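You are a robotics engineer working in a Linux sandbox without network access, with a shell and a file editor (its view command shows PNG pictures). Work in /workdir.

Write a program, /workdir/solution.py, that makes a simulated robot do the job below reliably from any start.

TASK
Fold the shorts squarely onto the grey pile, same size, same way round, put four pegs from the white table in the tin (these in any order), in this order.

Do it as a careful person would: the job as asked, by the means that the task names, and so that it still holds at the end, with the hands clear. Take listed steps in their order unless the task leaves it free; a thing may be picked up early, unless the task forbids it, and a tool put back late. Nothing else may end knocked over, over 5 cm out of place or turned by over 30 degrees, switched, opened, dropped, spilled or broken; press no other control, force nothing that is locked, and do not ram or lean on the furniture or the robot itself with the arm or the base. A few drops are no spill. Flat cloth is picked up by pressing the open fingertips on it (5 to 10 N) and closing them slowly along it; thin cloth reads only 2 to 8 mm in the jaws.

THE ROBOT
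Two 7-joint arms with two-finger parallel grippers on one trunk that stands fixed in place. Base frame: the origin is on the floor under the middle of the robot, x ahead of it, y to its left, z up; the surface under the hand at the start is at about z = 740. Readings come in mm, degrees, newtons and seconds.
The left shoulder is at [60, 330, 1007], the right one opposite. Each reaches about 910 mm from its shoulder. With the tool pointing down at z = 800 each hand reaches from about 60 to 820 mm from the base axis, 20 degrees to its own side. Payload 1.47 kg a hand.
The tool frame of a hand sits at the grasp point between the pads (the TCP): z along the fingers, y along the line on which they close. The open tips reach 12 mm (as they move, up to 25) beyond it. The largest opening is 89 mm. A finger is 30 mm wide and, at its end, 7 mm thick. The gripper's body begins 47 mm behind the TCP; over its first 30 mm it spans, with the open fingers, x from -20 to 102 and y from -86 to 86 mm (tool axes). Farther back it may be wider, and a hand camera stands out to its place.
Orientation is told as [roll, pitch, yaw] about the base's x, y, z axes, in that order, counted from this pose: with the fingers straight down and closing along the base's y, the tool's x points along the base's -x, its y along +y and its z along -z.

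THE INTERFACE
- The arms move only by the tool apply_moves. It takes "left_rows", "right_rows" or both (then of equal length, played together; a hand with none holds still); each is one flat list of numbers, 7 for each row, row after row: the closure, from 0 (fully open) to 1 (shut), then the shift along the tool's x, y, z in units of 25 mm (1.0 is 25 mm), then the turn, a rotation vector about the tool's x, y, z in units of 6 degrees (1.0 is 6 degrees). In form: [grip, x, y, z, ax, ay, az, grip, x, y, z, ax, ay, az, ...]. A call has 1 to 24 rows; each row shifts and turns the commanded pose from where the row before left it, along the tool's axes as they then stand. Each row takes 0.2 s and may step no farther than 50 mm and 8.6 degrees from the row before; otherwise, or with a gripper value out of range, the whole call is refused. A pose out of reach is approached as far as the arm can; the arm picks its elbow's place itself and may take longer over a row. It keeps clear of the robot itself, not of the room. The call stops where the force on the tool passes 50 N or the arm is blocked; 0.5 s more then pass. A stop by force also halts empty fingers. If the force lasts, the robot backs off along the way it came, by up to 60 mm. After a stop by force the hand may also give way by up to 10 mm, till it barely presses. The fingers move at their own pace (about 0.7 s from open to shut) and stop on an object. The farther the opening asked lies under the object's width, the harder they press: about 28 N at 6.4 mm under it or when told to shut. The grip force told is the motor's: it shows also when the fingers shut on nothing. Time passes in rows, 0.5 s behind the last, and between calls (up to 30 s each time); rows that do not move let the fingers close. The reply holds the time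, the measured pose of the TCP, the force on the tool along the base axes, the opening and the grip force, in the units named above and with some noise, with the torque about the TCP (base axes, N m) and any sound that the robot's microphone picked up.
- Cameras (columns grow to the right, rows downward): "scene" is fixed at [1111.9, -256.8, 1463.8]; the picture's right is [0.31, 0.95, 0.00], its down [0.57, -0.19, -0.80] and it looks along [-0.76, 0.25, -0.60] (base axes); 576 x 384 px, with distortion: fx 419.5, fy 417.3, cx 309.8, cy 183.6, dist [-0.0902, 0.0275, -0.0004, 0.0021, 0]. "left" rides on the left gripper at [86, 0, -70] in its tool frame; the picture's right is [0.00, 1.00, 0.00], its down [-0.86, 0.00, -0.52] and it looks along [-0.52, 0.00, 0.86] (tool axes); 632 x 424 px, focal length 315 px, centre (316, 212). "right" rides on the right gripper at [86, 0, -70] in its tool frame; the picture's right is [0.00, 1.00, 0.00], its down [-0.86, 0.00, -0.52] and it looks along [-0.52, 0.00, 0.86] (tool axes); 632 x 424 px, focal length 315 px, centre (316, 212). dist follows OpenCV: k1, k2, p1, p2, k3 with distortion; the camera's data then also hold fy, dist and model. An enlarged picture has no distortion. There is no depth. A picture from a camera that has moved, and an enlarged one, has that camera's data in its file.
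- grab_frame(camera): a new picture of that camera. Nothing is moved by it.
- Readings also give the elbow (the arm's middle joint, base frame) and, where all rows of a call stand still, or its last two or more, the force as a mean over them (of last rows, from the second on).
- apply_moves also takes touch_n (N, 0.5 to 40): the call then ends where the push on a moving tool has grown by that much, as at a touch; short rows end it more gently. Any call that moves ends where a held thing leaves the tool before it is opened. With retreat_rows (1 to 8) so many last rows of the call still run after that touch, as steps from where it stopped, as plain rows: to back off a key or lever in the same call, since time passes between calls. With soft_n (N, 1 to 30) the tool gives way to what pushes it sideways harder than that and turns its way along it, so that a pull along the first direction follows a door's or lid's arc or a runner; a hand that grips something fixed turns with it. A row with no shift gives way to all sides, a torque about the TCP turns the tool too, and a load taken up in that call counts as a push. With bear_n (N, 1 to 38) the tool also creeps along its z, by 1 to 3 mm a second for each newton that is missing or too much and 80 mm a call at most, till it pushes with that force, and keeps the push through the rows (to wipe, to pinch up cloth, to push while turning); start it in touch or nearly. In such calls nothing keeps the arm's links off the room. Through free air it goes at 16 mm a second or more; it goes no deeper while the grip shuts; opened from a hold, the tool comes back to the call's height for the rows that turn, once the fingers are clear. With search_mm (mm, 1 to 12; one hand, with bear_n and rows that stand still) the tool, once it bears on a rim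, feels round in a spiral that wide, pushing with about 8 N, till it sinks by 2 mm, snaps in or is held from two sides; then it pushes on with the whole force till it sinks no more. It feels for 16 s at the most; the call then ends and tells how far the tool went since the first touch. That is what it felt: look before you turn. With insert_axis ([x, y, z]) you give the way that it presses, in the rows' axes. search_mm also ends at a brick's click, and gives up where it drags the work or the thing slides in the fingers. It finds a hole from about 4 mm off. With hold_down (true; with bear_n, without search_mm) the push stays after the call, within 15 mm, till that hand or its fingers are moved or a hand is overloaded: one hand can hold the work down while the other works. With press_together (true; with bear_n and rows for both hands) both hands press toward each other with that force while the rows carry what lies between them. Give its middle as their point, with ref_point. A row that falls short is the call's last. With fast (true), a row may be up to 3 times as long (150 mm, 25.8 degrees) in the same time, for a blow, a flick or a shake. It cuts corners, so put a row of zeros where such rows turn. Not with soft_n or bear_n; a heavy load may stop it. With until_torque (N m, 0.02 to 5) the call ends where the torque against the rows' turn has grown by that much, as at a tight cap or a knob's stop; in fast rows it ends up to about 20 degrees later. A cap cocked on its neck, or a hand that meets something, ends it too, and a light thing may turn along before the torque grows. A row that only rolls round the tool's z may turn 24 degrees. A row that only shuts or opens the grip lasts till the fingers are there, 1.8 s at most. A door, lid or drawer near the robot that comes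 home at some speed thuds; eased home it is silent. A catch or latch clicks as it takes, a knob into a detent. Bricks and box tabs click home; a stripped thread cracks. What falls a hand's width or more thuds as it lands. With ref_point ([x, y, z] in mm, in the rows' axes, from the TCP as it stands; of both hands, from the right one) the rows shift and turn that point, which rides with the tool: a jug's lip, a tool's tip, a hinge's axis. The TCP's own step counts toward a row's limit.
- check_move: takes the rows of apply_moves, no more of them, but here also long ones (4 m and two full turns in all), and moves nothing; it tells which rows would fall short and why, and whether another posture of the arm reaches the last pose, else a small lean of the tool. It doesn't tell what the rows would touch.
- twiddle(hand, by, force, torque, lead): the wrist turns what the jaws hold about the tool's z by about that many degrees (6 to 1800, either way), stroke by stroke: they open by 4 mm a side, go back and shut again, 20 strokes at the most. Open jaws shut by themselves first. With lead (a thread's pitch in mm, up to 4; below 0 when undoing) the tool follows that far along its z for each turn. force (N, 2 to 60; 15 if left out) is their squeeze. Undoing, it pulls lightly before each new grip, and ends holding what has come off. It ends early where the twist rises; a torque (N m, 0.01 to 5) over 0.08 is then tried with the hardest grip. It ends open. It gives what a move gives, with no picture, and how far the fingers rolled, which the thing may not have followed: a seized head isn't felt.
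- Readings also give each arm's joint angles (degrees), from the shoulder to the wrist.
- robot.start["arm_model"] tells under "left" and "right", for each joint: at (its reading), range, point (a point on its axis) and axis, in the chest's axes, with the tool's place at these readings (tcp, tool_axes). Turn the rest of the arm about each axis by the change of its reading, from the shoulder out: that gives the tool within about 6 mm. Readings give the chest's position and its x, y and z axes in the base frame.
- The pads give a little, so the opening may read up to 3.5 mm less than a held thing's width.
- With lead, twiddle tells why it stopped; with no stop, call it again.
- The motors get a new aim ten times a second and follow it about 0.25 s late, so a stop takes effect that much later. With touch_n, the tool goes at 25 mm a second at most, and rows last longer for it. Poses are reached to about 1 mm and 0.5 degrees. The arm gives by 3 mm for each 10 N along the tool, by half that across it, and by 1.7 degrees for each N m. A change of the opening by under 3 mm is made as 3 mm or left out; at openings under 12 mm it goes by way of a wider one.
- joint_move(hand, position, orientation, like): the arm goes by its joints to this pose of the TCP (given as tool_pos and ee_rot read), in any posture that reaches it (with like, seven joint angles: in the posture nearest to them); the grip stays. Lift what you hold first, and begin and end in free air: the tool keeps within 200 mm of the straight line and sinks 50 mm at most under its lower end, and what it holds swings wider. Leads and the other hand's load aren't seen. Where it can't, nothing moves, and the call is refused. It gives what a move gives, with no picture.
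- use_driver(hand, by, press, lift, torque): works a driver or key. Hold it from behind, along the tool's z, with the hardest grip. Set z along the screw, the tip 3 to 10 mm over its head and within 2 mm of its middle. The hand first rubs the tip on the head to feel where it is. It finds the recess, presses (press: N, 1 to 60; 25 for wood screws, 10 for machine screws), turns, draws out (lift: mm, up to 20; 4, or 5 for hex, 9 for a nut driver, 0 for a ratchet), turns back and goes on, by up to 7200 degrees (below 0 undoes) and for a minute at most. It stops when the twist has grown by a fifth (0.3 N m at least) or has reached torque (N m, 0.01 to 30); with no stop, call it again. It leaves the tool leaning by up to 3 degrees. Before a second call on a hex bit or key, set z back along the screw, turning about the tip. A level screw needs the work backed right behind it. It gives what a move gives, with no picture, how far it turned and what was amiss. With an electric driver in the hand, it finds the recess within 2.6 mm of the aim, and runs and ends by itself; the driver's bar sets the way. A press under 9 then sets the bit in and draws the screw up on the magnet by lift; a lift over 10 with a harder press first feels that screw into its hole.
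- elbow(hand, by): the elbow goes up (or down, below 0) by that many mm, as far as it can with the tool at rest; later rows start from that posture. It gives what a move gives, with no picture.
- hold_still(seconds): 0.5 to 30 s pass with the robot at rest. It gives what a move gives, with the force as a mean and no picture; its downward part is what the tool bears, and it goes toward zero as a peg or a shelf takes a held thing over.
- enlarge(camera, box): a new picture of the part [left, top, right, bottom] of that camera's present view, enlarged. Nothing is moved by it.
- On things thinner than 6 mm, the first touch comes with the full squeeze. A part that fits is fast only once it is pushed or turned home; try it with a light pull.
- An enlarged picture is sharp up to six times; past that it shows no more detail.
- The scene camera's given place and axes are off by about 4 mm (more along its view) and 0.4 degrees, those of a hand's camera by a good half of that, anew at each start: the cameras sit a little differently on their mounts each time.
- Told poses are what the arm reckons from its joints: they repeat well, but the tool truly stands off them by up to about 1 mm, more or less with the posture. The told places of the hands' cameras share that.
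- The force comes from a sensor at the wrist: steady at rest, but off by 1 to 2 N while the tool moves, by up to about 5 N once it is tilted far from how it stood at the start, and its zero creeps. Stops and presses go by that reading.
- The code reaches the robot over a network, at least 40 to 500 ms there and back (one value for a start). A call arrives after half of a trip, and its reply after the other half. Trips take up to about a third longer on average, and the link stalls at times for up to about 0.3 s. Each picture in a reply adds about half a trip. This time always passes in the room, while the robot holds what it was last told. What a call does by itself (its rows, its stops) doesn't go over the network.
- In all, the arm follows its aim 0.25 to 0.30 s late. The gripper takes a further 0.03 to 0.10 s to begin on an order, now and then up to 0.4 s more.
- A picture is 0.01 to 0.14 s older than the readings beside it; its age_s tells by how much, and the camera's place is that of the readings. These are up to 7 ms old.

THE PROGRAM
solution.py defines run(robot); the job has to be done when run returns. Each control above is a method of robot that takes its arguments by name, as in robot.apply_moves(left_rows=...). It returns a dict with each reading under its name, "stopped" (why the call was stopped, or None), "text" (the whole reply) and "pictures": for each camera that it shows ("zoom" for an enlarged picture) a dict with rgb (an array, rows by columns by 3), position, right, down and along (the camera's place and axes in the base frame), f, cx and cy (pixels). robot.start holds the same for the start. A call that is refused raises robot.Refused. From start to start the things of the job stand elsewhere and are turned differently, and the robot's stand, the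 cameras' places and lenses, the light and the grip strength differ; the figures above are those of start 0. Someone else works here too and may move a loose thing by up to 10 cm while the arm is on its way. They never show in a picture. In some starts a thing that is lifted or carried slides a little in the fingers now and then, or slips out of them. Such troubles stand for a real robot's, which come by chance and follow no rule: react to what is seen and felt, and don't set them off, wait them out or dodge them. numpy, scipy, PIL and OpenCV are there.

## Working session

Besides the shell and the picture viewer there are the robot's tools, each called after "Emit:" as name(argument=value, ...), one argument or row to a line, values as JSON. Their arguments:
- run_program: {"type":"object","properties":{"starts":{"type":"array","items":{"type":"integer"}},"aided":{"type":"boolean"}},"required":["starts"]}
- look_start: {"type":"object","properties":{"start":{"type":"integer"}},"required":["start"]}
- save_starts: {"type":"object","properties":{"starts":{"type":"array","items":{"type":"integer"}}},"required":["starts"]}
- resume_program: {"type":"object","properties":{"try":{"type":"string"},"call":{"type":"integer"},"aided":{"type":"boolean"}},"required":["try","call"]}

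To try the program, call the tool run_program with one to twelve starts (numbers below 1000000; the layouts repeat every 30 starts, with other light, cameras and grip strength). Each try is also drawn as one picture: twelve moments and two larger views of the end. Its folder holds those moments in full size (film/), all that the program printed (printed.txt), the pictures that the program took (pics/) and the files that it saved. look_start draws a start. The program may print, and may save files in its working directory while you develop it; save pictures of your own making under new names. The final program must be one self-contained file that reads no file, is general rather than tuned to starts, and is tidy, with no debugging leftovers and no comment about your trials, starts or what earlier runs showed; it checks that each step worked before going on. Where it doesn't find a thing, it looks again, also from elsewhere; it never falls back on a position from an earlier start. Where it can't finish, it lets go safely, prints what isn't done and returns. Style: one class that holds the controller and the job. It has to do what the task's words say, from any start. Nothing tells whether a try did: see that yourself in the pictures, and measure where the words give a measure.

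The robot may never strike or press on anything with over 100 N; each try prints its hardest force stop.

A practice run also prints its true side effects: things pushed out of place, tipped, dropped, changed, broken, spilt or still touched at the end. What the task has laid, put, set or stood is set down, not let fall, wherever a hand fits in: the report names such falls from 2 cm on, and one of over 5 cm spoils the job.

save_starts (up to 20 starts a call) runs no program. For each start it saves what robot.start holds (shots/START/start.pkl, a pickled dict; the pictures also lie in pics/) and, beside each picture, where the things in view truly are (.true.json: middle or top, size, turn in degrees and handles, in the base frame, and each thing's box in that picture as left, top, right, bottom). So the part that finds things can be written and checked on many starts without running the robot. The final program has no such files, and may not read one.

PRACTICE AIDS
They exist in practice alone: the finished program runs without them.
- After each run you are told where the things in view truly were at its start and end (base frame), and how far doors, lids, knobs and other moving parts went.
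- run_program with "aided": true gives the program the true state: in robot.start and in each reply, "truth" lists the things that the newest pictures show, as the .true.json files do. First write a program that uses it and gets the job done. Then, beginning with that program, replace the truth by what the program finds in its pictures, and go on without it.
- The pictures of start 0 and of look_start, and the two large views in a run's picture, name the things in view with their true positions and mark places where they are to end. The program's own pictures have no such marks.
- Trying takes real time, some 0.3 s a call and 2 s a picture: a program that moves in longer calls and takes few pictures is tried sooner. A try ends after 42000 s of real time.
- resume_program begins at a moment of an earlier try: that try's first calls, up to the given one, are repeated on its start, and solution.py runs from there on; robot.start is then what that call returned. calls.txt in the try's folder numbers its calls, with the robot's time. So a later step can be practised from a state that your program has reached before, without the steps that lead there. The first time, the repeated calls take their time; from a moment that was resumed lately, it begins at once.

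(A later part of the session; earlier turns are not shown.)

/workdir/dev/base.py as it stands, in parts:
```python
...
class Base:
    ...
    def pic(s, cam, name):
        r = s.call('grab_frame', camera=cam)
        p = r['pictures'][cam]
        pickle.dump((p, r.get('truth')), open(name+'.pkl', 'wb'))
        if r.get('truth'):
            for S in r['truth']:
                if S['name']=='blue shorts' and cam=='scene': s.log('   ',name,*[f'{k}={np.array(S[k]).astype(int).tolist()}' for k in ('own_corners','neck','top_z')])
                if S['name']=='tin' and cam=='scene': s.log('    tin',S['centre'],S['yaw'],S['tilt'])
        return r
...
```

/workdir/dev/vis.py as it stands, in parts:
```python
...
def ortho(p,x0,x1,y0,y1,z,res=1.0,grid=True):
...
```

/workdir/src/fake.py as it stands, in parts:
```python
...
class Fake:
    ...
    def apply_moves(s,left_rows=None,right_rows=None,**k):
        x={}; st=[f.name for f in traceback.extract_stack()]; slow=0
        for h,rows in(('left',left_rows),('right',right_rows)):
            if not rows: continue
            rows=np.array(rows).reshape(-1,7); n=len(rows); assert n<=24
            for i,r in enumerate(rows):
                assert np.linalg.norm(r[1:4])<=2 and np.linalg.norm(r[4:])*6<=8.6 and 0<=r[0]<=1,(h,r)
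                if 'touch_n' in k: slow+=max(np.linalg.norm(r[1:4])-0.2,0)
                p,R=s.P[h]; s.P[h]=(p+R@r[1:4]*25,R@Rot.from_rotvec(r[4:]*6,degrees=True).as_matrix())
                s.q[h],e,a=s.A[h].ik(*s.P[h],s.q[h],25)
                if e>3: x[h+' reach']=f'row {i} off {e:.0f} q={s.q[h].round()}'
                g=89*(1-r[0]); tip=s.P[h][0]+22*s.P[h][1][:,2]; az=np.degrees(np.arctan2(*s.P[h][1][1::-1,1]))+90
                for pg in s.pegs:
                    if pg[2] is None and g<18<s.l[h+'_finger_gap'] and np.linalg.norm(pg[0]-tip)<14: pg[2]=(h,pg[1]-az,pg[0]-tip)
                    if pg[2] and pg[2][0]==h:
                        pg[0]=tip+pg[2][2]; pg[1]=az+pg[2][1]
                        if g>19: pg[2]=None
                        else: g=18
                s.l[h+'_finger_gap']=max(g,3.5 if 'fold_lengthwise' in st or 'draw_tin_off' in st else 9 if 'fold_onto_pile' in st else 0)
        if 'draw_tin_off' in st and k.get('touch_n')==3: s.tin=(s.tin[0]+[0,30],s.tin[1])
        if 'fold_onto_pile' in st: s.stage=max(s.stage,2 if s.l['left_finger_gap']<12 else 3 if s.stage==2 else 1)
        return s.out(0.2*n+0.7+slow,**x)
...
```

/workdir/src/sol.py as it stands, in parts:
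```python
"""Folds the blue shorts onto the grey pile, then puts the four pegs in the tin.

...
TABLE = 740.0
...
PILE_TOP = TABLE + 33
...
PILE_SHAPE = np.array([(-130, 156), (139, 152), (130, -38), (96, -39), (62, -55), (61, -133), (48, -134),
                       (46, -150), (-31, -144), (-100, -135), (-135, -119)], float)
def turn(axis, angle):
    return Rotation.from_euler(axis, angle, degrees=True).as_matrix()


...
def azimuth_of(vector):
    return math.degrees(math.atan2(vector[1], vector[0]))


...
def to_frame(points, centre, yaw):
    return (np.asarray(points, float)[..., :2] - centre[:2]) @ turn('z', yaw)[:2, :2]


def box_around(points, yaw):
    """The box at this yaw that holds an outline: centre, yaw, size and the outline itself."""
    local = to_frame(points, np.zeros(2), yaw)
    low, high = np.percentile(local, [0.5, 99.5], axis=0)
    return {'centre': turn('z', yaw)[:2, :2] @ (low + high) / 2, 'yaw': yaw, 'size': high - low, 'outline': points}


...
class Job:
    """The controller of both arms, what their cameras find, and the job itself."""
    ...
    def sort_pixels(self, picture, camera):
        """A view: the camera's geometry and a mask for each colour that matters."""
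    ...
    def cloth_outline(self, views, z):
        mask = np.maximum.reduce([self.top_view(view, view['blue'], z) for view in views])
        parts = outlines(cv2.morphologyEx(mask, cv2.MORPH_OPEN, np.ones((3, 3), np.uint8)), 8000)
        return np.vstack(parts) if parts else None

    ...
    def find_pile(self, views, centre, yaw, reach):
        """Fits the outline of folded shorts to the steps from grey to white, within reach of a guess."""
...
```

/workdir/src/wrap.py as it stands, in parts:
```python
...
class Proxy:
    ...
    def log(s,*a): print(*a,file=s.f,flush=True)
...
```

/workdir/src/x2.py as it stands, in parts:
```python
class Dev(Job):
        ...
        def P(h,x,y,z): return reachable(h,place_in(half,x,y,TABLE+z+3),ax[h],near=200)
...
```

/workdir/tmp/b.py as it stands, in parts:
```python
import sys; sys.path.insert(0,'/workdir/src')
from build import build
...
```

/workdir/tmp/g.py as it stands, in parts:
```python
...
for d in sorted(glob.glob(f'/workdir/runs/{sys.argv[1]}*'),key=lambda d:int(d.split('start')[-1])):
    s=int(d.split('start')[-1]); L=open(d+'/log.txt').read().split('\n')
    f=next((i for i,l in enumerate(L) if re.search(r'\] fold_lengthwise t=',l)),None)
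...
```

```bash
cd /workdir; cat > tmp/y.py <<'E'
import sys,glob,pickle,re,numpy as np
sys.path.insert(0,'/workdir/src'); import sol
from sol import *
class R: start={}
def sq(points,around,axes):
    def sharp(yaw):
        local=to_frame(points,points.mean(axis=0),yaw)
        counts=[np.bincount((local[:,k]-local[:,k].min()).astype(int)) for k in axes]
        return sum((np.convolve(c,np.hanning(11))**2).sum() for c in counts)
    return max(around+np.arange(-20,20.1,0.25),key=sharp)
for d in sorted(glob.glob('runs/01[5678]*')):
    fs=sorted(glob.glob(d+'/measure_for_pile*.pkl'))
    if not fs: continue
    L=open(d+'/log.txt').read()
    fl=eval(re.findall(r'= find_flat_shorts (\{.*\})',L)[-1].replace('np.True_','True'))
    j=Job(R); j.state={'left_finger_gap':89,'right_finger_gap':89}
    views=[j.sort_pixels(pickle.load(open(f,'rb'))[0],'left' if '_left_' in f else 'right') for f in fs]
    T=[t for t in pickle.load(open(fs[0],'rb'))[1] if t['name']=='blue shorts'][0]; c=np.array(T['own_corners'])
    o=j.cloth_outline(views,TABLE+10); y0=fl['yaw']
    loc=to_frame(o,np.array(fl['centre']),y0)
    low=azimuth_of(c[2]-c[1])-azimuth_of((480,119))
    ys=[y0,sq(o,y0,(0,1)),sq(o,y0,(0,)),sq(o[loc[:,0]>200],y0,(0,1))]
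    print(d[5:],'low %.1f'%low,np.round(ys,1),[box_around(o,y)['size'].round().tolist() for y in (ys[0],ys[1])])
E
python tmp/y.py
```

```text
015_start0 low 1.3 [0.4 1.9 1.9 1.2] [[483.0, 335.0], [484.0, 326.0]]
015_start11 low -2.0 [-0.4 -1.6 -1.6 -2.6] [[489.0, 325.0], [486.0, 331.0]]
015_start122 low 0.4 [-0.5 -3.8  9.5 -7.2] [[482.0, 232.0], [484.0, 238.0]]
015_start123 low -0.3 [-0.2 -0.2  0.3 -1.7] [[482.0, 329.0], [482.0, 329.0]]
015_start14 low 2.6 [-0.1  2.4  3.2  1.4] [[487.0, 329.0], [487.0, 313.0]]
015_start17 low -2.4 [-0.3 -1.8 -2.3 -1.6] [[492.0, 307.0], [486.0, 316.0]]
015_start20 low 0.6 [-0.6  0.6  0.9 -1.1] [[487.0, 330.0], [487.0, 324.0]]
015_start22 low 4.0 [0.1 6.4 3.6 5.4] [[478.0, 329.0], [484.0, 283.0]]
015_start24 low 2.0 [-0.2  2.8  2.8  2. ] [[490.0, 333.0], [501.0, 315.0]]
015_start27 low -3.2 [-0.4  2.6  9.6  2.6] [[460.0, 210.0], [457.0, 206.0]]
015_start29 low -1.0 [-0.2 -6.7 -0.2  1. ] [[450.0, 221.0], [457.0, 237.0]]
015_start9 low 2.3 [0.2 2.2 2.2 1. ] [[485.0, 334.0], [485.0, 324.0]]
016_start122 low 0.7 [-0.5  1.   1.  -0.2] [[494.0, 319.0], [495.0, 309.0]]
016_start123 low 0.9 [0.1 4.4 1.6 1.4] [[491.0, 317.0], [495.0, 296.0]]
016_start152 low 0.5 [-0.5  0.8  0.8  0.8] [[480.0, 330.0], [480.0, 322.0]]
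016_start182 low 0.9 [-0.6  1.2  1.4  0.4] [[489.0, 320.0], [491.0, 310.0]]
016_start2 low 0.7 [-0.4  4.6  0.6  2.8] [[482.0, 323.0], [497.0, 289.0]]
016_start3 low 1.3 [-0.2  6.6  2.6  5. ] [[494.0, 326.0], [503.0, 284.0]]
016_start32 low 0.1 [-0.3  0.7 -0.   0.4] [[491.0, 332.0], [492.0, 326.0]]
016_start33 low 1.5 [ 0.3  5.3 -0.4  3.3] [[479.0, 316.0], [494.0, 283.0]]
016_start62 low 0.3 [ 0.   1.2 -0.2  1. ] [[495.0, 307.0], [496.0, 298.0]]
016_start63 low 1.3 [-0.5  2.8  1.8  2.8] [[489.0, 329.0], [496.0, 306.0]]
016_start92 low -0.5 [-0.4 -0.4 -0.2 -0.9] [[491.0, 306.0], [491.0, 306.0]]
016_start93 low 0.8 [-0.4  2.1  1.4  1.6] [[484.0, 324.0], [486.0, 307.0]]
017_start123 low 0.5 [0.  2.2 1.2 2. ] [[484.0, 329.0], [487.0, 314.0]]
017_start14 low 1.3 [ 0.   0.   1.  -0.2] [[482.0, 318.0], [482.0, 318.0]]
017_start2 low 0.3 [-0.4 -0.2 -0.2 -0.4] [[477.0, 317.0], [477.0, 315.0]]
017_start20 low 2.0 [-0.6  4.6 -0.4  3.2] [[489.0, 322.0], [501.0, 287.0]]
017_start22 low 2.4 [-0.2  5.3  1.8  3.6] [[481.0, 330.0], [496.0, 295.0]]
017_start27 low 3.4 [-0.4  1.6  1.4  1.4] [[505.0, 320.0], [504.0, 309.0]]
017_start29 low 1.5 [0.9 1.2 1.2 0.4] [[482.0, 316.0], [482.0, 315.0]]
017_start33 low 2.9 [0.4 5.2 2.6 4.2] [[485.0, 314.0], [495.0, 282.0]]
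017_start4 low 2.5 [-0.2  4.   4.3  3.3] [[490.0, 335.0], [482.0, 309.0]]
017_start62 low 0.5 [-0.4  2.1  1.6  1.6] [[489.0, 330.0], [490.0, 315.0]]
017_start92 low 0.5 [-0.3  1.2  1.   0.2] [[486.0, 311.0], [487.0, 302.0]]
017_start93 low 0.6 [0.  1.  0.5 0.8] [[480.0, 323.0], [481.0, 317.0]]
018_start14 low 1.1 [ 0.   0.5  1.8 -0.2] [[481.0, 316.0], [481.0, 312.0]]
018_start17 low 0.9 [-0.2  2.   1.6  1.6] [[486.0, 322.0], [483.0, 309.0]]
018_start20 low 0.5 [-0.6  0.9  0.9 -2.8] [[485.0, 321.0], [485.0, 316.0]]
018_start21 low 0.8 [0.1 0.8 0.4 0.8] [[492.0, 314.0], [492.0, 310.0]]
018_start22 low 0.9 [-0.4  1.8 -0.2  1.4] [[486.0, 312.0], [488.0, 297.0]]
018_start23 low 1.1 [0.1 1.6 1.1 1.6] [[485.0, 329.0], [486.0, 320.0]]
018_start24 low 0.8 [0.1 8.1 3.4 4.4] [[490.0, 321.0], [514.0, 277.0]]
018_start27 low 0.5 [-0.4  1.6  1.4  1.1] [[497.0, 315.0], [498.0, 301.0]]
018_start33 low 1.3 [ 0.4  4.2 -2.4  3.6] [[488.0, 304.0], [503.0, 281.0]]
018_start62 low 0.1 [-0.4  0.8  0.6  0.1] [[484.0, 330.0], [484.0, 323.0]]
018_start8 low 0.7 [-0.3 -0.8  0.4 -1.6] [[487.0, 326.0], [486.0, 328.0]]
018_start92 low 1.1 [-0.2  3.6  0.8  2.6] [[483.0, 314.0], [491.0, 287.0]]
```

```bash
cd /workdir; sed -n '/measure_for_pile/,/misfit pic/p' runs/018_start8/log.txt | grep -v "T peg\|T tin" | cut -c1-230
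```

```text
[38] fold_onto_pile>measure_for_pile JM t=76.5  | r [553,-360,1073] f=[0,0,0] gap=24.1 q=[-37,6,47,92,-26,88,101]
[39] fold_onto_pile>measure_for_pile JM t=79.1  | l [524,-40,1073] f=[1,0,1] gap=24.4 q=[3,15,35,84,10,70,-57]
[40] fold_onto_pile>measure_for_pile t=80.5  | l [524,-40,1072] f=[1,0,1] gap=88.8 q=[3,15,35,84,10,70,-57] | r [552,-360,1073] f=[0,0,0] gap=88.4 q=[-37,6,47,92,-26,88,101]
[41] fold_onto_pile>measure_for_pile pic left
      T shorts [[306, -234, 751], [279, -242, 743], [754, -118, 744], [736, -124, 758]] [753.0, 69.0, 757.0] 770.0
      T folded [529.0, -406.0, 764.0] -90.0 0
      T folded [535.0, -400.0, 748.0] -92.0 0
[42] fold_onto_pile>measure_for_pile pic right
      T shorts [[306, -234, 751], [279, -242, 743], [754, -118, 744], [736, -124, 758]] [753.0, 69.0, 757.0] 770.0
      T folded [529.0, -406.0, 764.0] -90.0 0
      T folded [535.0, -400.0, 748.0] -92.0 0
   = find_pile {'centre': [531.5, -404.9], 'yaw': 0.3, 'size': [272.0, 310.0], 'score': 0.6}
   = measure_for_pile {'centre': [516.8, -83.0], 'yaw': -0.8, 'size': [486.4, 328.2]}
[43] fold_onto_pile>take_crease>pinch t=83.9  | l [493,57,782] f=[0,0,0] gap=79.2 q=[8,23,25,118,-14,42,-48] | r [490,-177,781] f=[0,0,0] gap=77.2 q=[-25,17,45,131,-20,38,125]
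[44] fold_onto_pile>take_crease>pinch t=85.6  | l [492,55,750] f=[0,0,0] gap=77.2 q=[10,27,23,118,-17,38,-46] | r [489,-177,750] f=[0,0,0] gap=77.2 q=[-22,22,40,131,-25,35,129]
[45] fold_onto_pile>take_crease>pinch t=87.0  | l [494,55,738] f=[0,1,4] gap=77.9 q=[10,28,22,118,-18,36,-46] | r [489,-177,737] f=[1,0,3] gap=77.5 q=[-20,24,38,131,-27,33,130]
[46] fold_onto_pile>take_crease>pinch t=92.4  | l [496,54,746] f=[1,0,9] gap=10.9 q=[10,28,23,118,-18,36,-46] | r [489,-175,745] f=[-1,1,9] gap=7.9 q=[-20,23,39,130,-26,34,129]
   = take_crease 25.0
[47] fold_onto_pile t=95.5  | l [497,94,1047] f=[0,-2,-2] gap=9.2 q=[2,5,28,94,-2,82,-61] | r [490,-137,1048] f=[0,2,-1] gap=7.6 q=[-22,-2,46,101,2,80,114]
[48] fold_onto_pile t=98.5  | l [556,-274,1039] f=[1,-5,0] gap=8.9 q=[38,46,27,48,-24,59,-30] | r [558,-514,1044] f=[0,5,0] gap=7.6 q=[-45,12,28,87,-6,82,73]
[49] fold_onto_pile pic left
      T shorts [[548, -567, 885], [567, -584, 865], [579, -457, 806], [615, -429, 822]] [622.0, -282.0, 828.0] 1077.0
      T folded [529.0, -406.0, 764.0] -90.0 0
      T folded [535.0, -400.0, 748.0] -92.0 0
[50] fold_onto_pile pic right
      T shorts [[535, -567, 887], [553, -584, 865], [569, -458, 805], [605, -430, 819]] [619.0, -285.0, 826.0] 1077.0
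      T folded [529.0, -406.0, 764.0] -90.0 0
      T folded [535.0, -400.0, 748.0] -92.0 0
   = find_pile {'centre': [531.5, -411.9], 'yaw': 0.6, 'size': [272.0, 310.0], 'score': 0.7}
[51] fold_onto_pile t=101.8  | l [660,-280,1030] f=[1,-8,0] gap=8.9 q=[36,54,24,45,-27,38,-33] | r [660,-519,1036] f=[0,6,-1] gap=7.6 q=[-32,34,26,57,-14,89,78]
[52] fold_onto_pile t=105.5  | l [435,-287,795] f=[0,-3,1] gap=8.9 q=[50,64,22,46,-22,70,-22] | r [435,-525,794] f=[1,3,0] gap=7.6 q=[-52,6,24,138,-4,36,65]
[53] fold_onto_pile>peek pic left
      T shorts [[571, -577, 762], [591, -587, 743], [669, -468, 770], [668, -451, 800]] [663.0, -270.0, 779.0] 828.0
      T folded [529.0, -406.0, 764.0] -90.0 0
      T folded [535.0, -400.0, 748.0] -92.0 0
[54] fold_onto_pile t=107.9  | l [390,-286,875] f=[0,0,0] gap=32.0 q=[49,53,27,53,-23,74,-18] | r [390,-526,874] f=[0,0,0] gap=31.7 q=[-52,-12,21,141,6,50,55]
[55] misfit t=110.7  | l [435,176,957] f=[0,0,0] gap=88.4 q=[8,-13,14,128,4,65,-26] | r [531,-377,1083] f=[0,0,0] gap=88.4 q=[-47,-1,52,97,-21,86,96]
[56] misfit pic right
```

```bash
cd /workdir; cat > tmp/m.py <<'E'
import sys,glob,pickle,re,numpy as np
sys.path.insert(0,'/workdir/src')
from sol import *
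for d in sorted(glob.glob(f'runs/{sys.argv[1]}*'),key=lambda d:(d[:8],int(d.split('start')[-1]))):
    fs=sorted(glob.glob(d+'/misfit*.pkl'),key=lambda f:int(re.findall(r'_(\d+)\.pkl',f)[0]))
    if not fs: continue
    pic,T,gap=pickle.load(open(fs[-1],'rb'))
    if not T: continue
    S=[t for t in T if t['name']=='blue shorts'][0]; P=max((t for t in T if 'grey' in t['name']),key=lambda t:t['centre'][2])
    c,yaw=np.array(P['centre']),P['yaw']+90
    pts=to_frame(np.array(S['corners']+S['own_corners']+[S['neck']]),c,yaw)
    half=np.array([139,158.5])
    class R: start={'left_finger_gap':89,'right_finger_gap':89}
    j=Job(R); o=to_frame(j.cloth_outline([j.sort_pixels(pic,'right')],PILE_TOP+10),c,yaw)
    f=lambda p:(np.concatenate([-p.min(0),p.max(0)])-np.tile(half,2)).round().astype(int)
    L=open(d+'/log.txt').read()
    est=[to_frame(np.array(eval(m)['centre']),c,yaw).round().tolist()+[round(eval(m)['yaw']-yaw,1)] for m in re.findall(r'= find_pile (\{.*\})',L)]
    print(d[5:].ljust(13),'vertices n,r,f,l',f(pts),'outline',f(o),'size',(np.ptp(o,axis=0)-2*half).round(),'neck',pts[-1].round(),'top',S['top_z'],'open',S['lies_open'],'est',est)
E
python tmp/m.py '01[78]'
```

```text
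017_start2    vertices n,r,f,l [-12  -2   2 -13] outline [-2 -2  4 -9] size [  2. -11.] neck [141. 144.] top 807.0 open 0.31 est [[-9.0, -5.0, 3.9], [0.0, -6.0, 0.2]]
017_start4    vertices n,r,f,l [-21 -12  11 -19] outline [-10  -6  17  -7] size [  7. -14.] neck [150. 136.] top 805.0 open 0.31 est [[6.0, 2.0, 0.1], [3.0, -6.0, -0.3]]
017_start14   vertices n,r,f,l [-4  2  3 -7] outline [ 1  1  7 -5] size [ 8. -4.] neck [142. 138.] top 808.0 open 0.31 est [[4.0, -0.0, 0.4], [0.0, -10.0, -3.0]]
017_start20   vertices n,r,f,l [  3 -28 -14   0] outline [ 15 -25 -20  -6] size [ -5. -31.] neck [100. 149.] top 808.0 open 0.3 est [[-4.0, -3.0, -0.3], [-2.0, -7.0, -0.3]]
017_start22   vertices n,r,f,l [ -5 -24   6 -18] outline [  1 -18   8  -7] size [ 10. -25.] neck [143. 112.] top 805.0 open 0.29 est [[-13.0, 2.0, 0.2], [-0.0, -5.0, -0.4]]
017_start27   vertices n,r,f,l [  5  -9   0 -11] outline [13 -5  6 -3] size [19. -7.] neck [125.  99.] top 812.0 open 0.32 est [[3.0, 3.0, -0.1], [1.0, -3.0, -0.2]]
017_start29   vertices n,r,f,l [-7 -3 -1 -9] outline [ 1 -3  0 -5] size [ 1. -8.] neck [134. 147.] top 806.0 open 0.31 est [[0.0, 1.0, 0.2], [-0.0, -7.0, -0.8]]
017_start33   vertices n,r,f,l [ -5 -24   8  -8] outline [ -3 -18   7 -11] size [  4. -29.] neck [144. 113.] top 807.0 open 0.3 est [[-10.0, -5.0, 5.0], [1.0, -5.0, 0.4]]
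017_start62   vertices n,r,f,l [-20 -15   0 -13] outline [ -4 -16   0  -4] size [ -4. -20.] neck [139. 123.] top 809.0 open 0.3 est [[-13.0, -3.0, 6.2], [-0.0, -3.0, -0.1]]
017_start92   vertices n,r,f,l [  0 -12 -16 -11] outline [ 20  -4 -16  -8] size [  5. -12.] neck [107. 148.] top 806.0 open 0.29 est [[-12.0, -7.0, 6.4], [-2.0, -8.0, 1.0]]
017_start93   vertices n,r,f,l [-16  -4   0 -17] outline [ -2  -7  -2 -16] size [ -4. -23.] neck [135. 142.] top 807.0 open 0.3 est [[-16.0, -9.0, 7.3], [-2.0, -8.0, 1.2]]
017_start123  vertices n,r,f,l [-11   0   2 -21] outline [ -4  -5   3 -14] size [ -1. -19.] neck [141. 135.] top 808.0 open 0.31 est [[-15.0, -9.0, 7.2], [-0.0, -6.0, 0.8]]
018_start8    vertices n,r,f,l [-16  22   1 -22] outline [ -6  18   6 -20] size [ 0. -2.] neck [134. 136.] top 808.0 open 0.31 est [[2.0, 1.0, 0.3], [2.0, -6.0, 0.6]]
018_start14   vertices n,r,f,l [-13  -5   8 -13] outline [-6 -1 13 -9] size [  6. -10.] neck [147. 135.] top 808.0 open 0.31 est [[4.0, -1.0, 0.6], [3.0, -9.0, -0.2]]
018_start17   vertices n,r,f,l [-10 -18  -3 -11] outline [  4 -16  -2  -4] size [  1. -20.] neck [136. 144.] top 807.0 open 0.3 est [[1.0, 1.0, -0.2], [-8.0, 4.0, -0.4]]
018_start20   vertices n,r,f,l [ -7   1 -13  -8] outline [  2   2 -14  -8] size [-12.  -6.] neck [126. 141.] top 806.0 open 0.3 est [[-3.0, -2.0, -0.4], [-3.0, -8.0, -0.4]]
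018_start21   vertices n,r,f,l [-11   1  -4   1] outline [ 7  0 -5  9] size [2. 9.] neck [134. 147.] top 811.0 open 0.3 est [[-0.0, 3.0, -1.8], [-3.0, -1.0, -3.4]]
018_start22   vertices n,r,f,l [-17  -9   1 -18] outline [ 1 -7  4 -9] size [  4. -15.] neck [140. 128.] top 812.0 open 0.29 est [[0.0, 1.0, -0.4], [-0.0, -5.0, -0.4]]
018_start23   vertices n,r,f,l [-17   0   4 -23] outline [ -5   1   4 -15] size [ -1. -14.] neck [140. 127.] top 809.0 open 0.31 est [[-0.0, 3.0, -0.1], [-1.0, -8.0, 0.2]]
018_start24   vertices n,r,f,l [-12 -35   0 -15] outline [  2 -18   1 -10] size [  2. -28.] neck [139. 123.] top 812.0 open 0.29 est [[-9.0, -9.0, 5.8], [0.0, -7.0, 0.4]]
018_start27   vertices n,r,f,l [-14 -21  -1  -6] outline [ 2 -9 -5 -3] size [ -4. -12.] neck [124. 151.] top 818.0 open 0.3 est [[-10.0, -8.0, 5.9], [-0.0, -5.0, 0.3]]
018_start33   vertices n,r,f,l [-18 -36   9 -15] outline [ -2 -24   4 -11] size [  2. -35.] neck [138. 129.] top 813.0 open 0.3 est [[-9.0, -13.0, 7.3], [2.0, -5.0, 1.0]]
018_start62   vertices n,r,f,l [-18  12  -3 -16] outline [-5  1 -5 -7] size [-9. -6.] neck [131. 134.] top 816.0 open 0.32 est [[-14.0, -11.0, 7.8], [-1.0, -4.0, -0.3]]
018_start92   vertices n,r,f,l [-14 -30  -2 -24] outline [  2 -21   3 -14] size [  5. -35.] neck [136. 127.] top 812.0 open 0.29 est [[-10.0, -10.0, 6.5], [-2.0, -7.0, 0.7]]
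```

```bash
cd /workdir; cat > tmp/q.py <<'E'
import sys,glob,pickle,re,numpy as np
sys.path.insert(0,'/workdir/src'); sys.path.insert(0,'/workdir/dev')
from sol import *
from vis import ortho
import cv2
rows=[]
class R: start={'left_finger_gap':9,'right_finger_gap':9}
for s in sys.argv[1:]:
    d=f'runs/018_start{s}'; row=[]
    for nm,gap in (('measure_for_pile_right',89),('fold_onto_pile_left',9),('fold_onto_pile_right',9)):
        pic,T,_=pickle.load(open(glob.glob(f'{d}/{nm}*.pkl')[0],'rb'))
        P=max((t for t in T if 'grey' in t['name']),key=lambda t:t['centre'][2]); c=np.array(P['centre'])
        j=Job(R); j.state={'left_finger_gap':gap,'right_finger_gap':gap}
        p=j.find_pile([j.sort_pixels(pic,'right')],c,0,60)
        im=ortho(pic,c[0]-220,c[0]+220,c[1]-240,c[1]+240,769,1)
        if p:
            pts=PILE_SHAPE@turn('z',p['yaw'])[:2,:2].T+p['centre']
            px=np.array([c[1]+240-pts[:,1],c[0]+220-pts[:,0]]).T.astype(np.int32)
            cv2.polylines(im,[px],True,(0,0,255),1)
            print(s,nm,(p['centre']-c[:2]).round(),round(p['yaw']-P['yaw']-90,1),round(p['score'],2))
        row.append(im)
    rows.append(np.hstack(row))
cv2.imwrite('tmp/a.png',np.vstack(rows))
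E
python tmp/q.py 8 14 62
```

```text
8 measure_for_pile_right [3. 1.] 0.6 0.61
8 fold_onto_pile_left [-8. 12.] 2.2 0.33
8 fold_onto_pile_right [ 2. -7.] 0.4 0.67
14 measure_for_pile_right [ 4. -1.] 0.6 0.45
14 fold_onto_pile_left [-4.  9.] -1.8 0.29
14 fold_onto_pile_right [ 3. -8.] -0.1 0.46
62 measure_for_pile_right [1. 5.] 0.2 0.6
62 fold_onto_pile_left [-1.  6.] -1.1 0.42
62 fold_onto_pile_right [-1. -4.] -0.7 0.53
```

View /workdir/tmp/a.png

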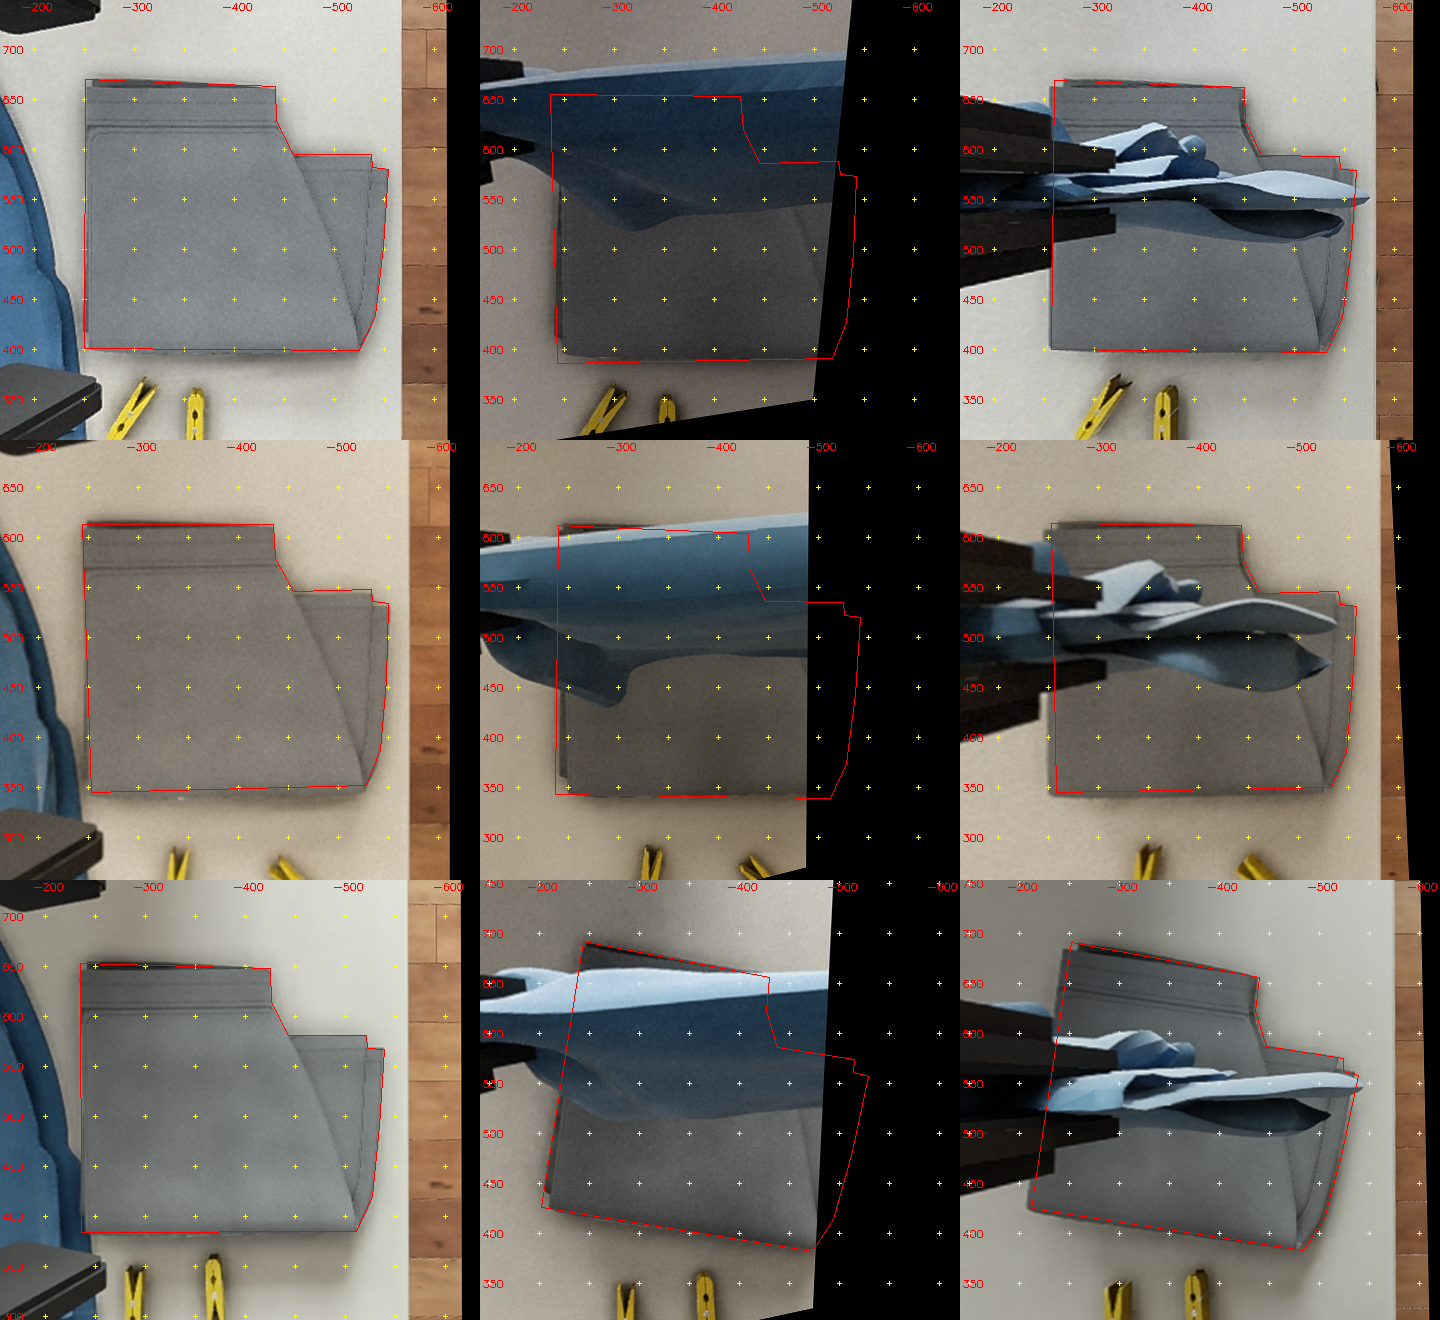

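```bash
cd /workdir; python - <<'E'
import cv2,glob,numpy as np
ims=[]
for r in ('018_start27','018_start62','017_start29','018_start14'):
    f=sorted(glob.glob(f'runs/{r}/film/*'))[-1]; im=cv2.imread(f); print(f,im.shape); ims.append(im)
cv2.imwrite('tmp/a.png',np.vstack([np.hstack(ims[:2]),np.hstack(ims[2:])]))
print(cv2.imread('runs/018_start27/film.png').shape)
E
```

```text
runs/018_start27/film/11_175s.png (400, 640, 3)
runs/018_start62/film/11_260s.png (400, 640, 3)
runs/017_start29/film/11_282s.png (400, 640, 3)
runs/018_start14/film/11_349s.png (400, 640, 3)
(1000, 1280, 3)
```

View /workdir/runs/018_start27/film.png

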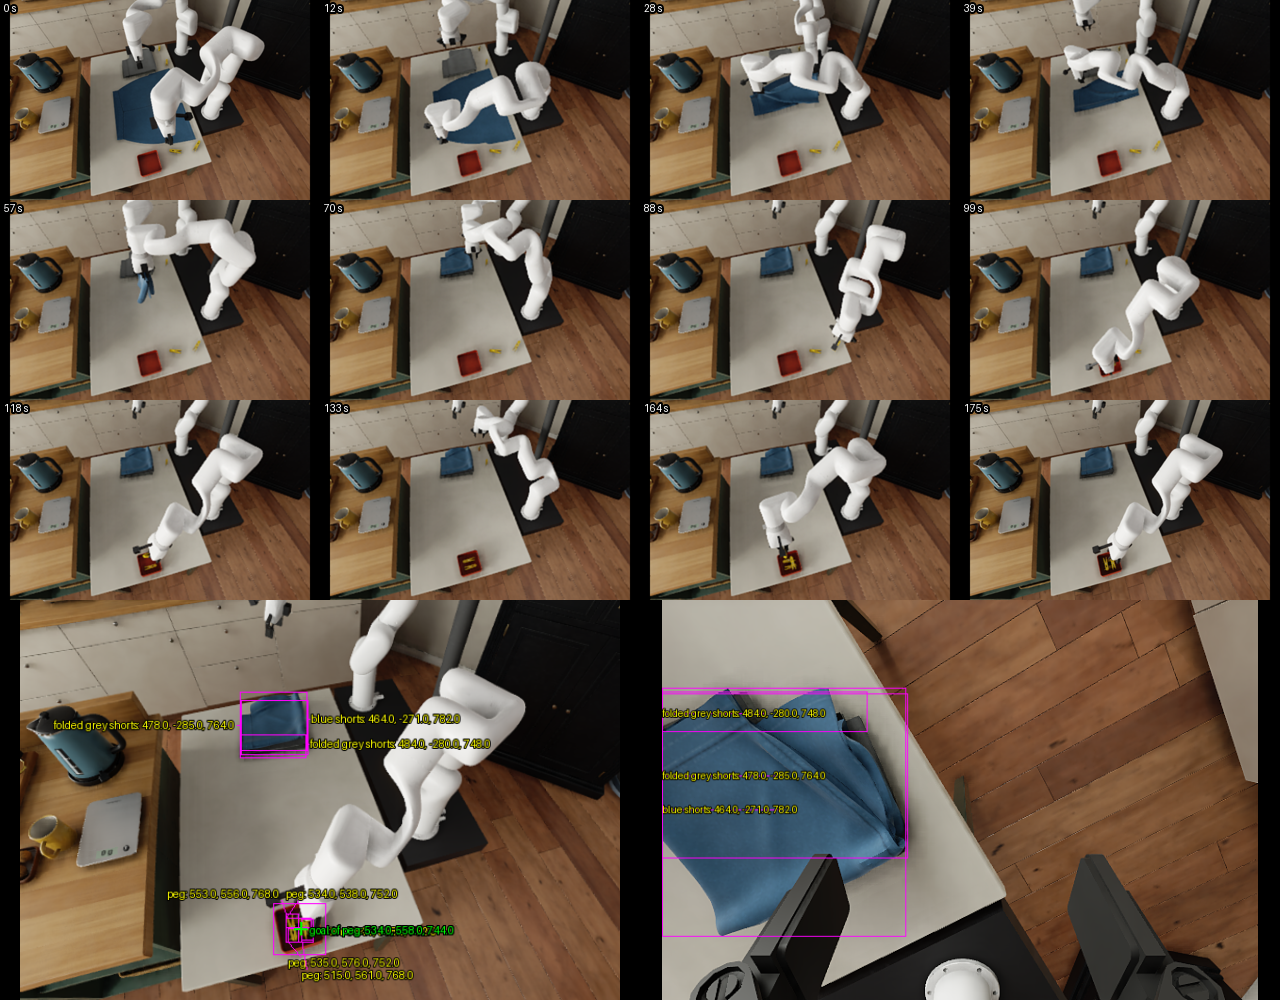

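```bash
cd /workdir; sed -n '/^\[97\]/,$p' runs/018_start24/log.txt | grep -v "T shorts\|T folded\|T tin\|find_tin\|T peg" | cut -c1-220 | head -30; for s in 20 23 92 8; do echo == $s;  sed -n '/scan/,$p' runs/018_start$s/log.txt | grep -v "T shorts\|T folded\|T tin\|find_tin" | grep -B14 "set_down False\|pick_peg False" | cut -c1-200 | sed 's/gather_pegs>//'; done; grep -n "rel'" -B3 -A3 src/sol_v3.py | head -20; grep -n "back = " -A5 src/sol_v3.py | tail -12
```

```text
[97] gather_pegs>scan JM t=175.9  | l [430,440,1063] f=[0,0,0] gap=28.6 q=[-10,-28,3,128,-18,69,63]
[98] gather_pegs>scan t=177.4  | l [430,440,1063] f=[0,0,0] gap=88.7 q=[-10,-28,3,128,-18,69,63]
[99] gather_pegs>scan pic left
   = loose_pegs [{'centre': [778.2, 530.8], 'size': [72.5, 18.5], 'yaw': -19.0, 'whole': True}]
[100] gather_pegs>scan JM t=179.5  | l [681,297,1063] f=[0,0,1] gap=88.7 q=[18,18,-12,79,-14,70,56]
[101] gather_pegs>scan t=180.4  | l [680,298,1063] f=[0,0,1] gap=88.7 q=[18,18,-12,80,-15,69,56]
[102] gather_pegs>scan pic left
   = loose_pegs [{'centre': [777.7, 533.1], 'size': [73.3, 13.5], 'yaw': -19.1, 'whole': True}]
[103] gather_pegs>park JM t=183.5  | l [391,515,1024] f=[0,0,0] gap=88.7 q=[-29,-31,0,136,-1,60,2]
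[104] gather_pegs>scan JM t=185.2  | r [313,-259,1063] f=[0,-1,0] gap=88.7 q=[16,-62,0,148,0,72,0]
[105] gather_pegs>scan t=186.1  | r [313,-258,1063] f=[0,-1,0] gap=88.7 q=[16,-62,0,148,0,72,0]
[106] gather_pegs>scan pic right
   = loose_pegs []
[107] gather_pegs>scan JM t=188.8  | r [354,14,1063] f=[0,0,0] gap=88.7 q=[48,-22,1,126,1,54,-1]
[108] gather_pegs>scan t=190.5  | r [353,15,1063] f=[0,0,0] gap=88.7 q=[48,-22,2,126,1,54,-1]
[109] gather_pegs>scan pic right
   = loose_pegs []
[110] gather_pegs>scan JM t=193.2  | r [672,-166,1063] f=[0,0,0] gap=88.7 q=[15,14,0,87,0,57,0]
[111] gather_pegs>scan t=194.9  | r [672,-167,1063] f=[0,0,-1] gap=88.7 q=[15,14,0,87,0,57,0]
[112] gather_pegs>scan pic right
   = loose_pegs []
[113] gather_pegs>park JM t=197.1  | r [390,-515,1024] f=[0,-1,-1] gap=88.7 q=[-29,-30,0,136,0,60,1]
[114] gather_pegs>pick_peg>hover JM t=200.5  | l [769,534,866] f=[0,0,0] gap=88.7 q=[-17,55,2,50,-2,64,-34]
[115] gather_pegs>pick_peg>hover t=202.0  | l [768,535,866] f=[0,0,0] gap=59.8 q=[-17,54,2,51,-2,64,-34]
[116] gather_pegs>pick_peg pic left
   = loose_pegs [{'centre': [787.3, 523.2], 'size': [46.2, 18.6], 'yaw': -20.2, 'whole': False}]
[117] gather_pegs>pick_peg>hover t=204.1  | l [777,528,864] f=[0,0,0] gap=59.8 q=[-16,54,2,53,-2,60,-34]
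[118] gather_pegs>pick_peg pic left
   = loose_pegs [{'centre': [788.4, 523.2], 'size': [48.1, 18.3], 'yaw': -20.3, 'whole': False}]
[119] gather_pegs>pick_peg>hover t=205.3  | l [778,529,864] f=[0,0,0] gap=59.8 q=[-16,54,2,52,-2,60,-35]
== 20
[93] pick_peg t=160.1  | l [241,-321,756] f=[0,0,2] gap=36.5 q=[65,42,8,96,38,24,-76]
[94] pick_peg t=161.3  | l [239,-328,747] f=[0,0,2] gap=36.5 q=[66,44,8,95,38,24,-76]
[95] pick_peg t=162.5  | l [238,-330,746] f=[1,1,7] gap=16.8 q=[66,44,8,94,38,23,-75]
[96] pick_peg t=163.9  | l [245,-308,856] f=[0,0,1] gap=16.8 q=[67,29,4,99,34,34,-69]
   = pick_peg True
[97] put_in_tin>locate_tin JM t=167.0  | l [425,512,923] f=[1,-1,0] gap=16.8 q=[-42,-23,12,148,26,38,-49]
[98] put_in_tin>locate_tin pic left
      T peg [347.0, 50.0, 748.0] 0.0 0
      T peg [457.0, 531.0, 752.0] 180.0 0
      T peg [439.0, 512.0, 922.0] -180.0 8
      T peg [283.0, -221.0, 748.0] -6.0 0
[99] put_in_tin>set_down t=168.8  | l [461,492,794] f=[0,0,0] gap=16.8 q=[-45,7,22,136,-5,37,-18]
[100] put_in_tin>set_down t=170.6 stopped in row 7 (left hand): the force on the tool changed by as much as was asked; the c | l [460,493,773] f=[0,0,0] gap=16.8 q=[-44,10,22,137,-7,34,-17
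[101] put_in_tin>set_down t=171.8  | l [460,493,868] f=[0,0,0] gap=16.8 q=[-44,-2,22,132,1,49,-23]
   = set_down False
[102] put_in_tin>locate_tin JM t=173.1  | l [425,511,922] f=[1,-1,0] gap=16.8 q=[-42,-23,11,148,25,38,-48]
[103] put_in_tin>locate_tin pic left
      T peg [347.0, 50.0, 748.0] 0.0 0
      T peg [459.0, 531.0, 752.0] 180.0 0
      T peg [438.0, 512.0, 923.0] -180.0 7
      T peg [283.0, -221.0, 748.0] -6.0 0
[104] put_in_tin>set_down t=174.8  | l [462,499,795] f=[0,0,0] gap=16.8 q=[-44,8,21,135,-5,38,-20]
[105] put_in_tin>set_down t=176.7 stopped in row 7 (left hand): the force on the tool changed by as much as was asked; the c | l [461,499,773] f=[0,0,0] gap=16.8 q=[-43,11,20,136,-7,34,-18
[106] put_in_tin>set_down t=177.7  | l [460,500,867] f=[0,0,0] gap=16.8 q=[-44,-1,21,131,0,50,-24]
   = set_down False
== 23
[161] pick_peg t=279.2  | l [592,-8,765] f=[0,0,0] gap=35.6 q=[33,42,-1,86,1,52,32]
[162] pick_peg t=280.8  | l [592,-7,742] f=[0,0,0] gap=35.6 q=[33,45,-1,86,1,49,32]
[163] pick_peg t=282.7  | l [593,-6,743] f=[0,0,0] gap=16.8 q=[33,45,-1,86,1,50,32]
[164] pick_peg t=284.9  | l [593,-8,873] f=[0,0,0] gap=16.8 q=[33,35,-1,80,0,66,32]
   = pick_peg True
[165] put_in_tin>locate_tin JM t=287.3  | l [510,324,922] f=[0,0,0] gap=16.8 q=[14,0,-4,122,-24,64,110]
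[166] put_in_tin>locate_tin pic left
      T peg [513.0, 340.0, 752.0] -2.0 0
      T peg [492.0, 359.0, 768.0] 88.0 0
      T peg [510.0, 338.0, 922.0] -91.0 3
      T peg [515.0, 378.0, 752.0] -3.0 0
[167] put_in_tin>set_down t=289.9  | l [531,358,795] f=[0,0,0] gap=16.8 q=[1,13,-4,128,1,39,84]
[168] put_in_tin>set_down t=291.5 stopped in row 5 (left hand): the force on the tool changed by as much as was asked; the c | l [531,358,783] f=[0,0,0] gap=16.8 q=[1,14,-4,128,1,38,84]
[169] put_in_tin>set_down t=292.7  | l [530,359,883] f=[0,0,0] gap=16.8 q=[1,4,-4,122,0,54,84]
   = set_down False
== 92
[100] put_in_tin>set_down t=191.3  | l [564,456,883] f=[0,0,0] gap=28.1 q=[-2,13,-13,111,3,56,81]
   = set_down True
[101] pick_peg>hover JM t=193.9  | l [388,28,867] f=[0,0,0] gap=28.1 q=[37,1,5,129,0,50,43]
[102] pick_peg>hover t=196.2  | l [385,26,867] f=[0,0,0] gap=60.0 q=[38,1,6,129,0,50,43]
[103] pick_peg pic left
      T peg [387.0, 26.0, 748.0] -180.0 0
      T peg [581.0, 479.0, 752.0] -173.0 0
      T peg [585.0, 440.0, 752.0] -173.0 0
      T peg [564.0, 464.0, 768.0] 97.0 0
   = loose_pegs [{'centre': [384.0, 24.5], 'size': [72.0, 17.0], 'yaw': -0.1, 'whole': True}]
[104] pick_peg t=198.2  | l [384,24,765] f=[0,0,0] gap=36.1 q=[42,13,1,134,-1,33,44]
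[105] pick_peg t=200.0  | l [383,24,742] f=[0,0,0] gap=36.1 q=[42,16,1,134,-1,30,44]
[106] pick_peg t=202.0  | l [385,25,743] f=[0,0,0] gap=0.0 q=[42,16,1,134,-1,30,44]
[107] pick_peg t=203.8  | l [384,24,874] f=[0,0,0] gap=0.0 q=[41,0,2,129,0,51,44]
   = pick_peg False
== 8
[75] lay_aside>set_down t=136.8  | r [395,29,863] f=[0,0,0] gap=11.9 q=[53,10,-6,119,1,52,46]
   = set_down True
[76] pick_peg>hover JM t=140.9  | r [313,-358,867] f=[0,0,0] gap=11.9 q=[-111,90,121,157,-61,102,51]
[77] pick_peg>hover t=142.3  | r [313,-357,867] f=[0,0,0] gap=60.1 q=[-110,90,121,157,-61,102,51]
[78] pick_peg pic right
      T peg [397.0, 24.0, 748.0] -10.0 0
      T peg [410.0, 436.0, 748.0] -74.0 0
      T peg [310.0, -358.0, 748.0] 179.0 0
      T peg [324.0, -290.0, 748.0] -34.0 0
   = loose_pegs [{'centre': [309.0, -357.5], 'size': [70.0, 17.0], 'yaw': -1.4, 'whole': True}, {'centre': [322.0, -290.4], 'size': [70.3, 17.8], 'yaw': -33.6, 'whole': True}]
[79] pick_peg t=144.0  | r [314,-357,764] f=[0,0,0] gap=35.6 q=[-114,90,98,162,-80,94,50]
[80] pick_peg t=145.6  | r [313,-357,744] f=[0,0,0] gap=35.6 q=[-115,91,93,163,-85,93,50]
[81] pick_peg t=147.4  | r [313,-357,744] f=[0,0,0] gap=0.0 q=[-115,91,93,163,-85,93,50]
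[82] pick_peg t=148.9  | r [314,-357,873] f=[0,0,0] gap=0.0 q=[-109,89,121,154,-59,103,51]
   = pick_peg False
375-            cells = [np.clip(np.rint((points + side * band * normals) @ back + centres[:, None] - MAP_ORIGIN).astype(int),
376-                             0, np.array(MAP_SIZE) - 1).T for side in (1, -1)]
377-            steps = [level[cells[0][1], cells[0][0]] - level[cells[1][1], cells[1][0]] for level in maps]
378-            scores = np.nan_to_num(np.clip(np.fmax.reduce(steps), -0.1, 0.3)).mean(axis=0) / 0.3
379-            return scores.max(), angle, centres[scores.argmax()]
--
660:        back = -heading(self.pile['yaw'])
661-        self.go({**{hand: (self.tcp(hand) + 8 * back, None, 32.0) for hand in HANDS}, 'rows': 2},
662-                *[{hand: self.shifted(hand, 65 * back + rise * UP) for hand in HANDS} for rise in (5, 80)], step=25)
663-
664-    def misfit(self):
665-        """How far the shorts reach past the pile's near, right, far and left edge."""
```

```bash
cd /workdir; cat tmp/p1.py; python tmp/p1.py 018_start24 pick_peg_left_116 scan_left_102; grep -A5 "^\[11[25]\]" runs/018_start92/log.txt | grep "T peg"
```

```text
import sys,pickle,glob; sys.path.insert(0,'/workdir/src')
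import numpy as np, cv2, importlib, sol
class R: start={}
ims=[]
for n in sys.argv[2:]:
    f=glob.glob(f'runs/{sys.argv[1]}/{n}*.pkl')[0]
    p,t,g=pickle.load(open(f,'rb'))
    cam='left' if 'left' in n else 'right'
    j=sol.Job(R); j.state={cam+'_finger_gap':g}
    v=j.sort_pixels(p,cam)
    im=np.zeros_like(p['rgb']); im[v['plain']>0]=(120,120,120); im[v['blue']>0]=(255,0,0); im[v['yellow']>0]=(0,255,255); im[v['red']>0]=(0,0,255)
    ims.append(cv2.resize(im,(510,340)))
    print(n,[(q['centre'].round(),q['size'].round(),q['whole']) for q in j.find_pegs(v)])
while len(ims)%3: ims.append(ims[0]*0)
cv2.imwrite('tmp/a.png',np.vstack([np.hstack(ims[i:i+3]) for i in range(0,len(ims),3)]))
pick_peg_left_116 [(array([787., 523.]), array([46., 19.]), False)]
scan_left_102 [(array([778., 533.]), array([73., 13.]), True)]
      T peg [460.0, 33.0, 748.0] 180.0 0
      T peg [581.0, 479.0, 752.0] -173.0 0
      T peg [585.0, 440.0, 752.0] -173.0 0
      T peg [564.0, 464.0, 768.0] 97.0 0
      T peg [460.0, 33.0, 748.0] 180.0 0
      T peg [581.0, 479.0, 752.0] -173.0 0
      T peg [585.0, 440.0, 752.0] -173.0 0
      T peg [564.0, 464.0, 768.0] 97.0 0
```

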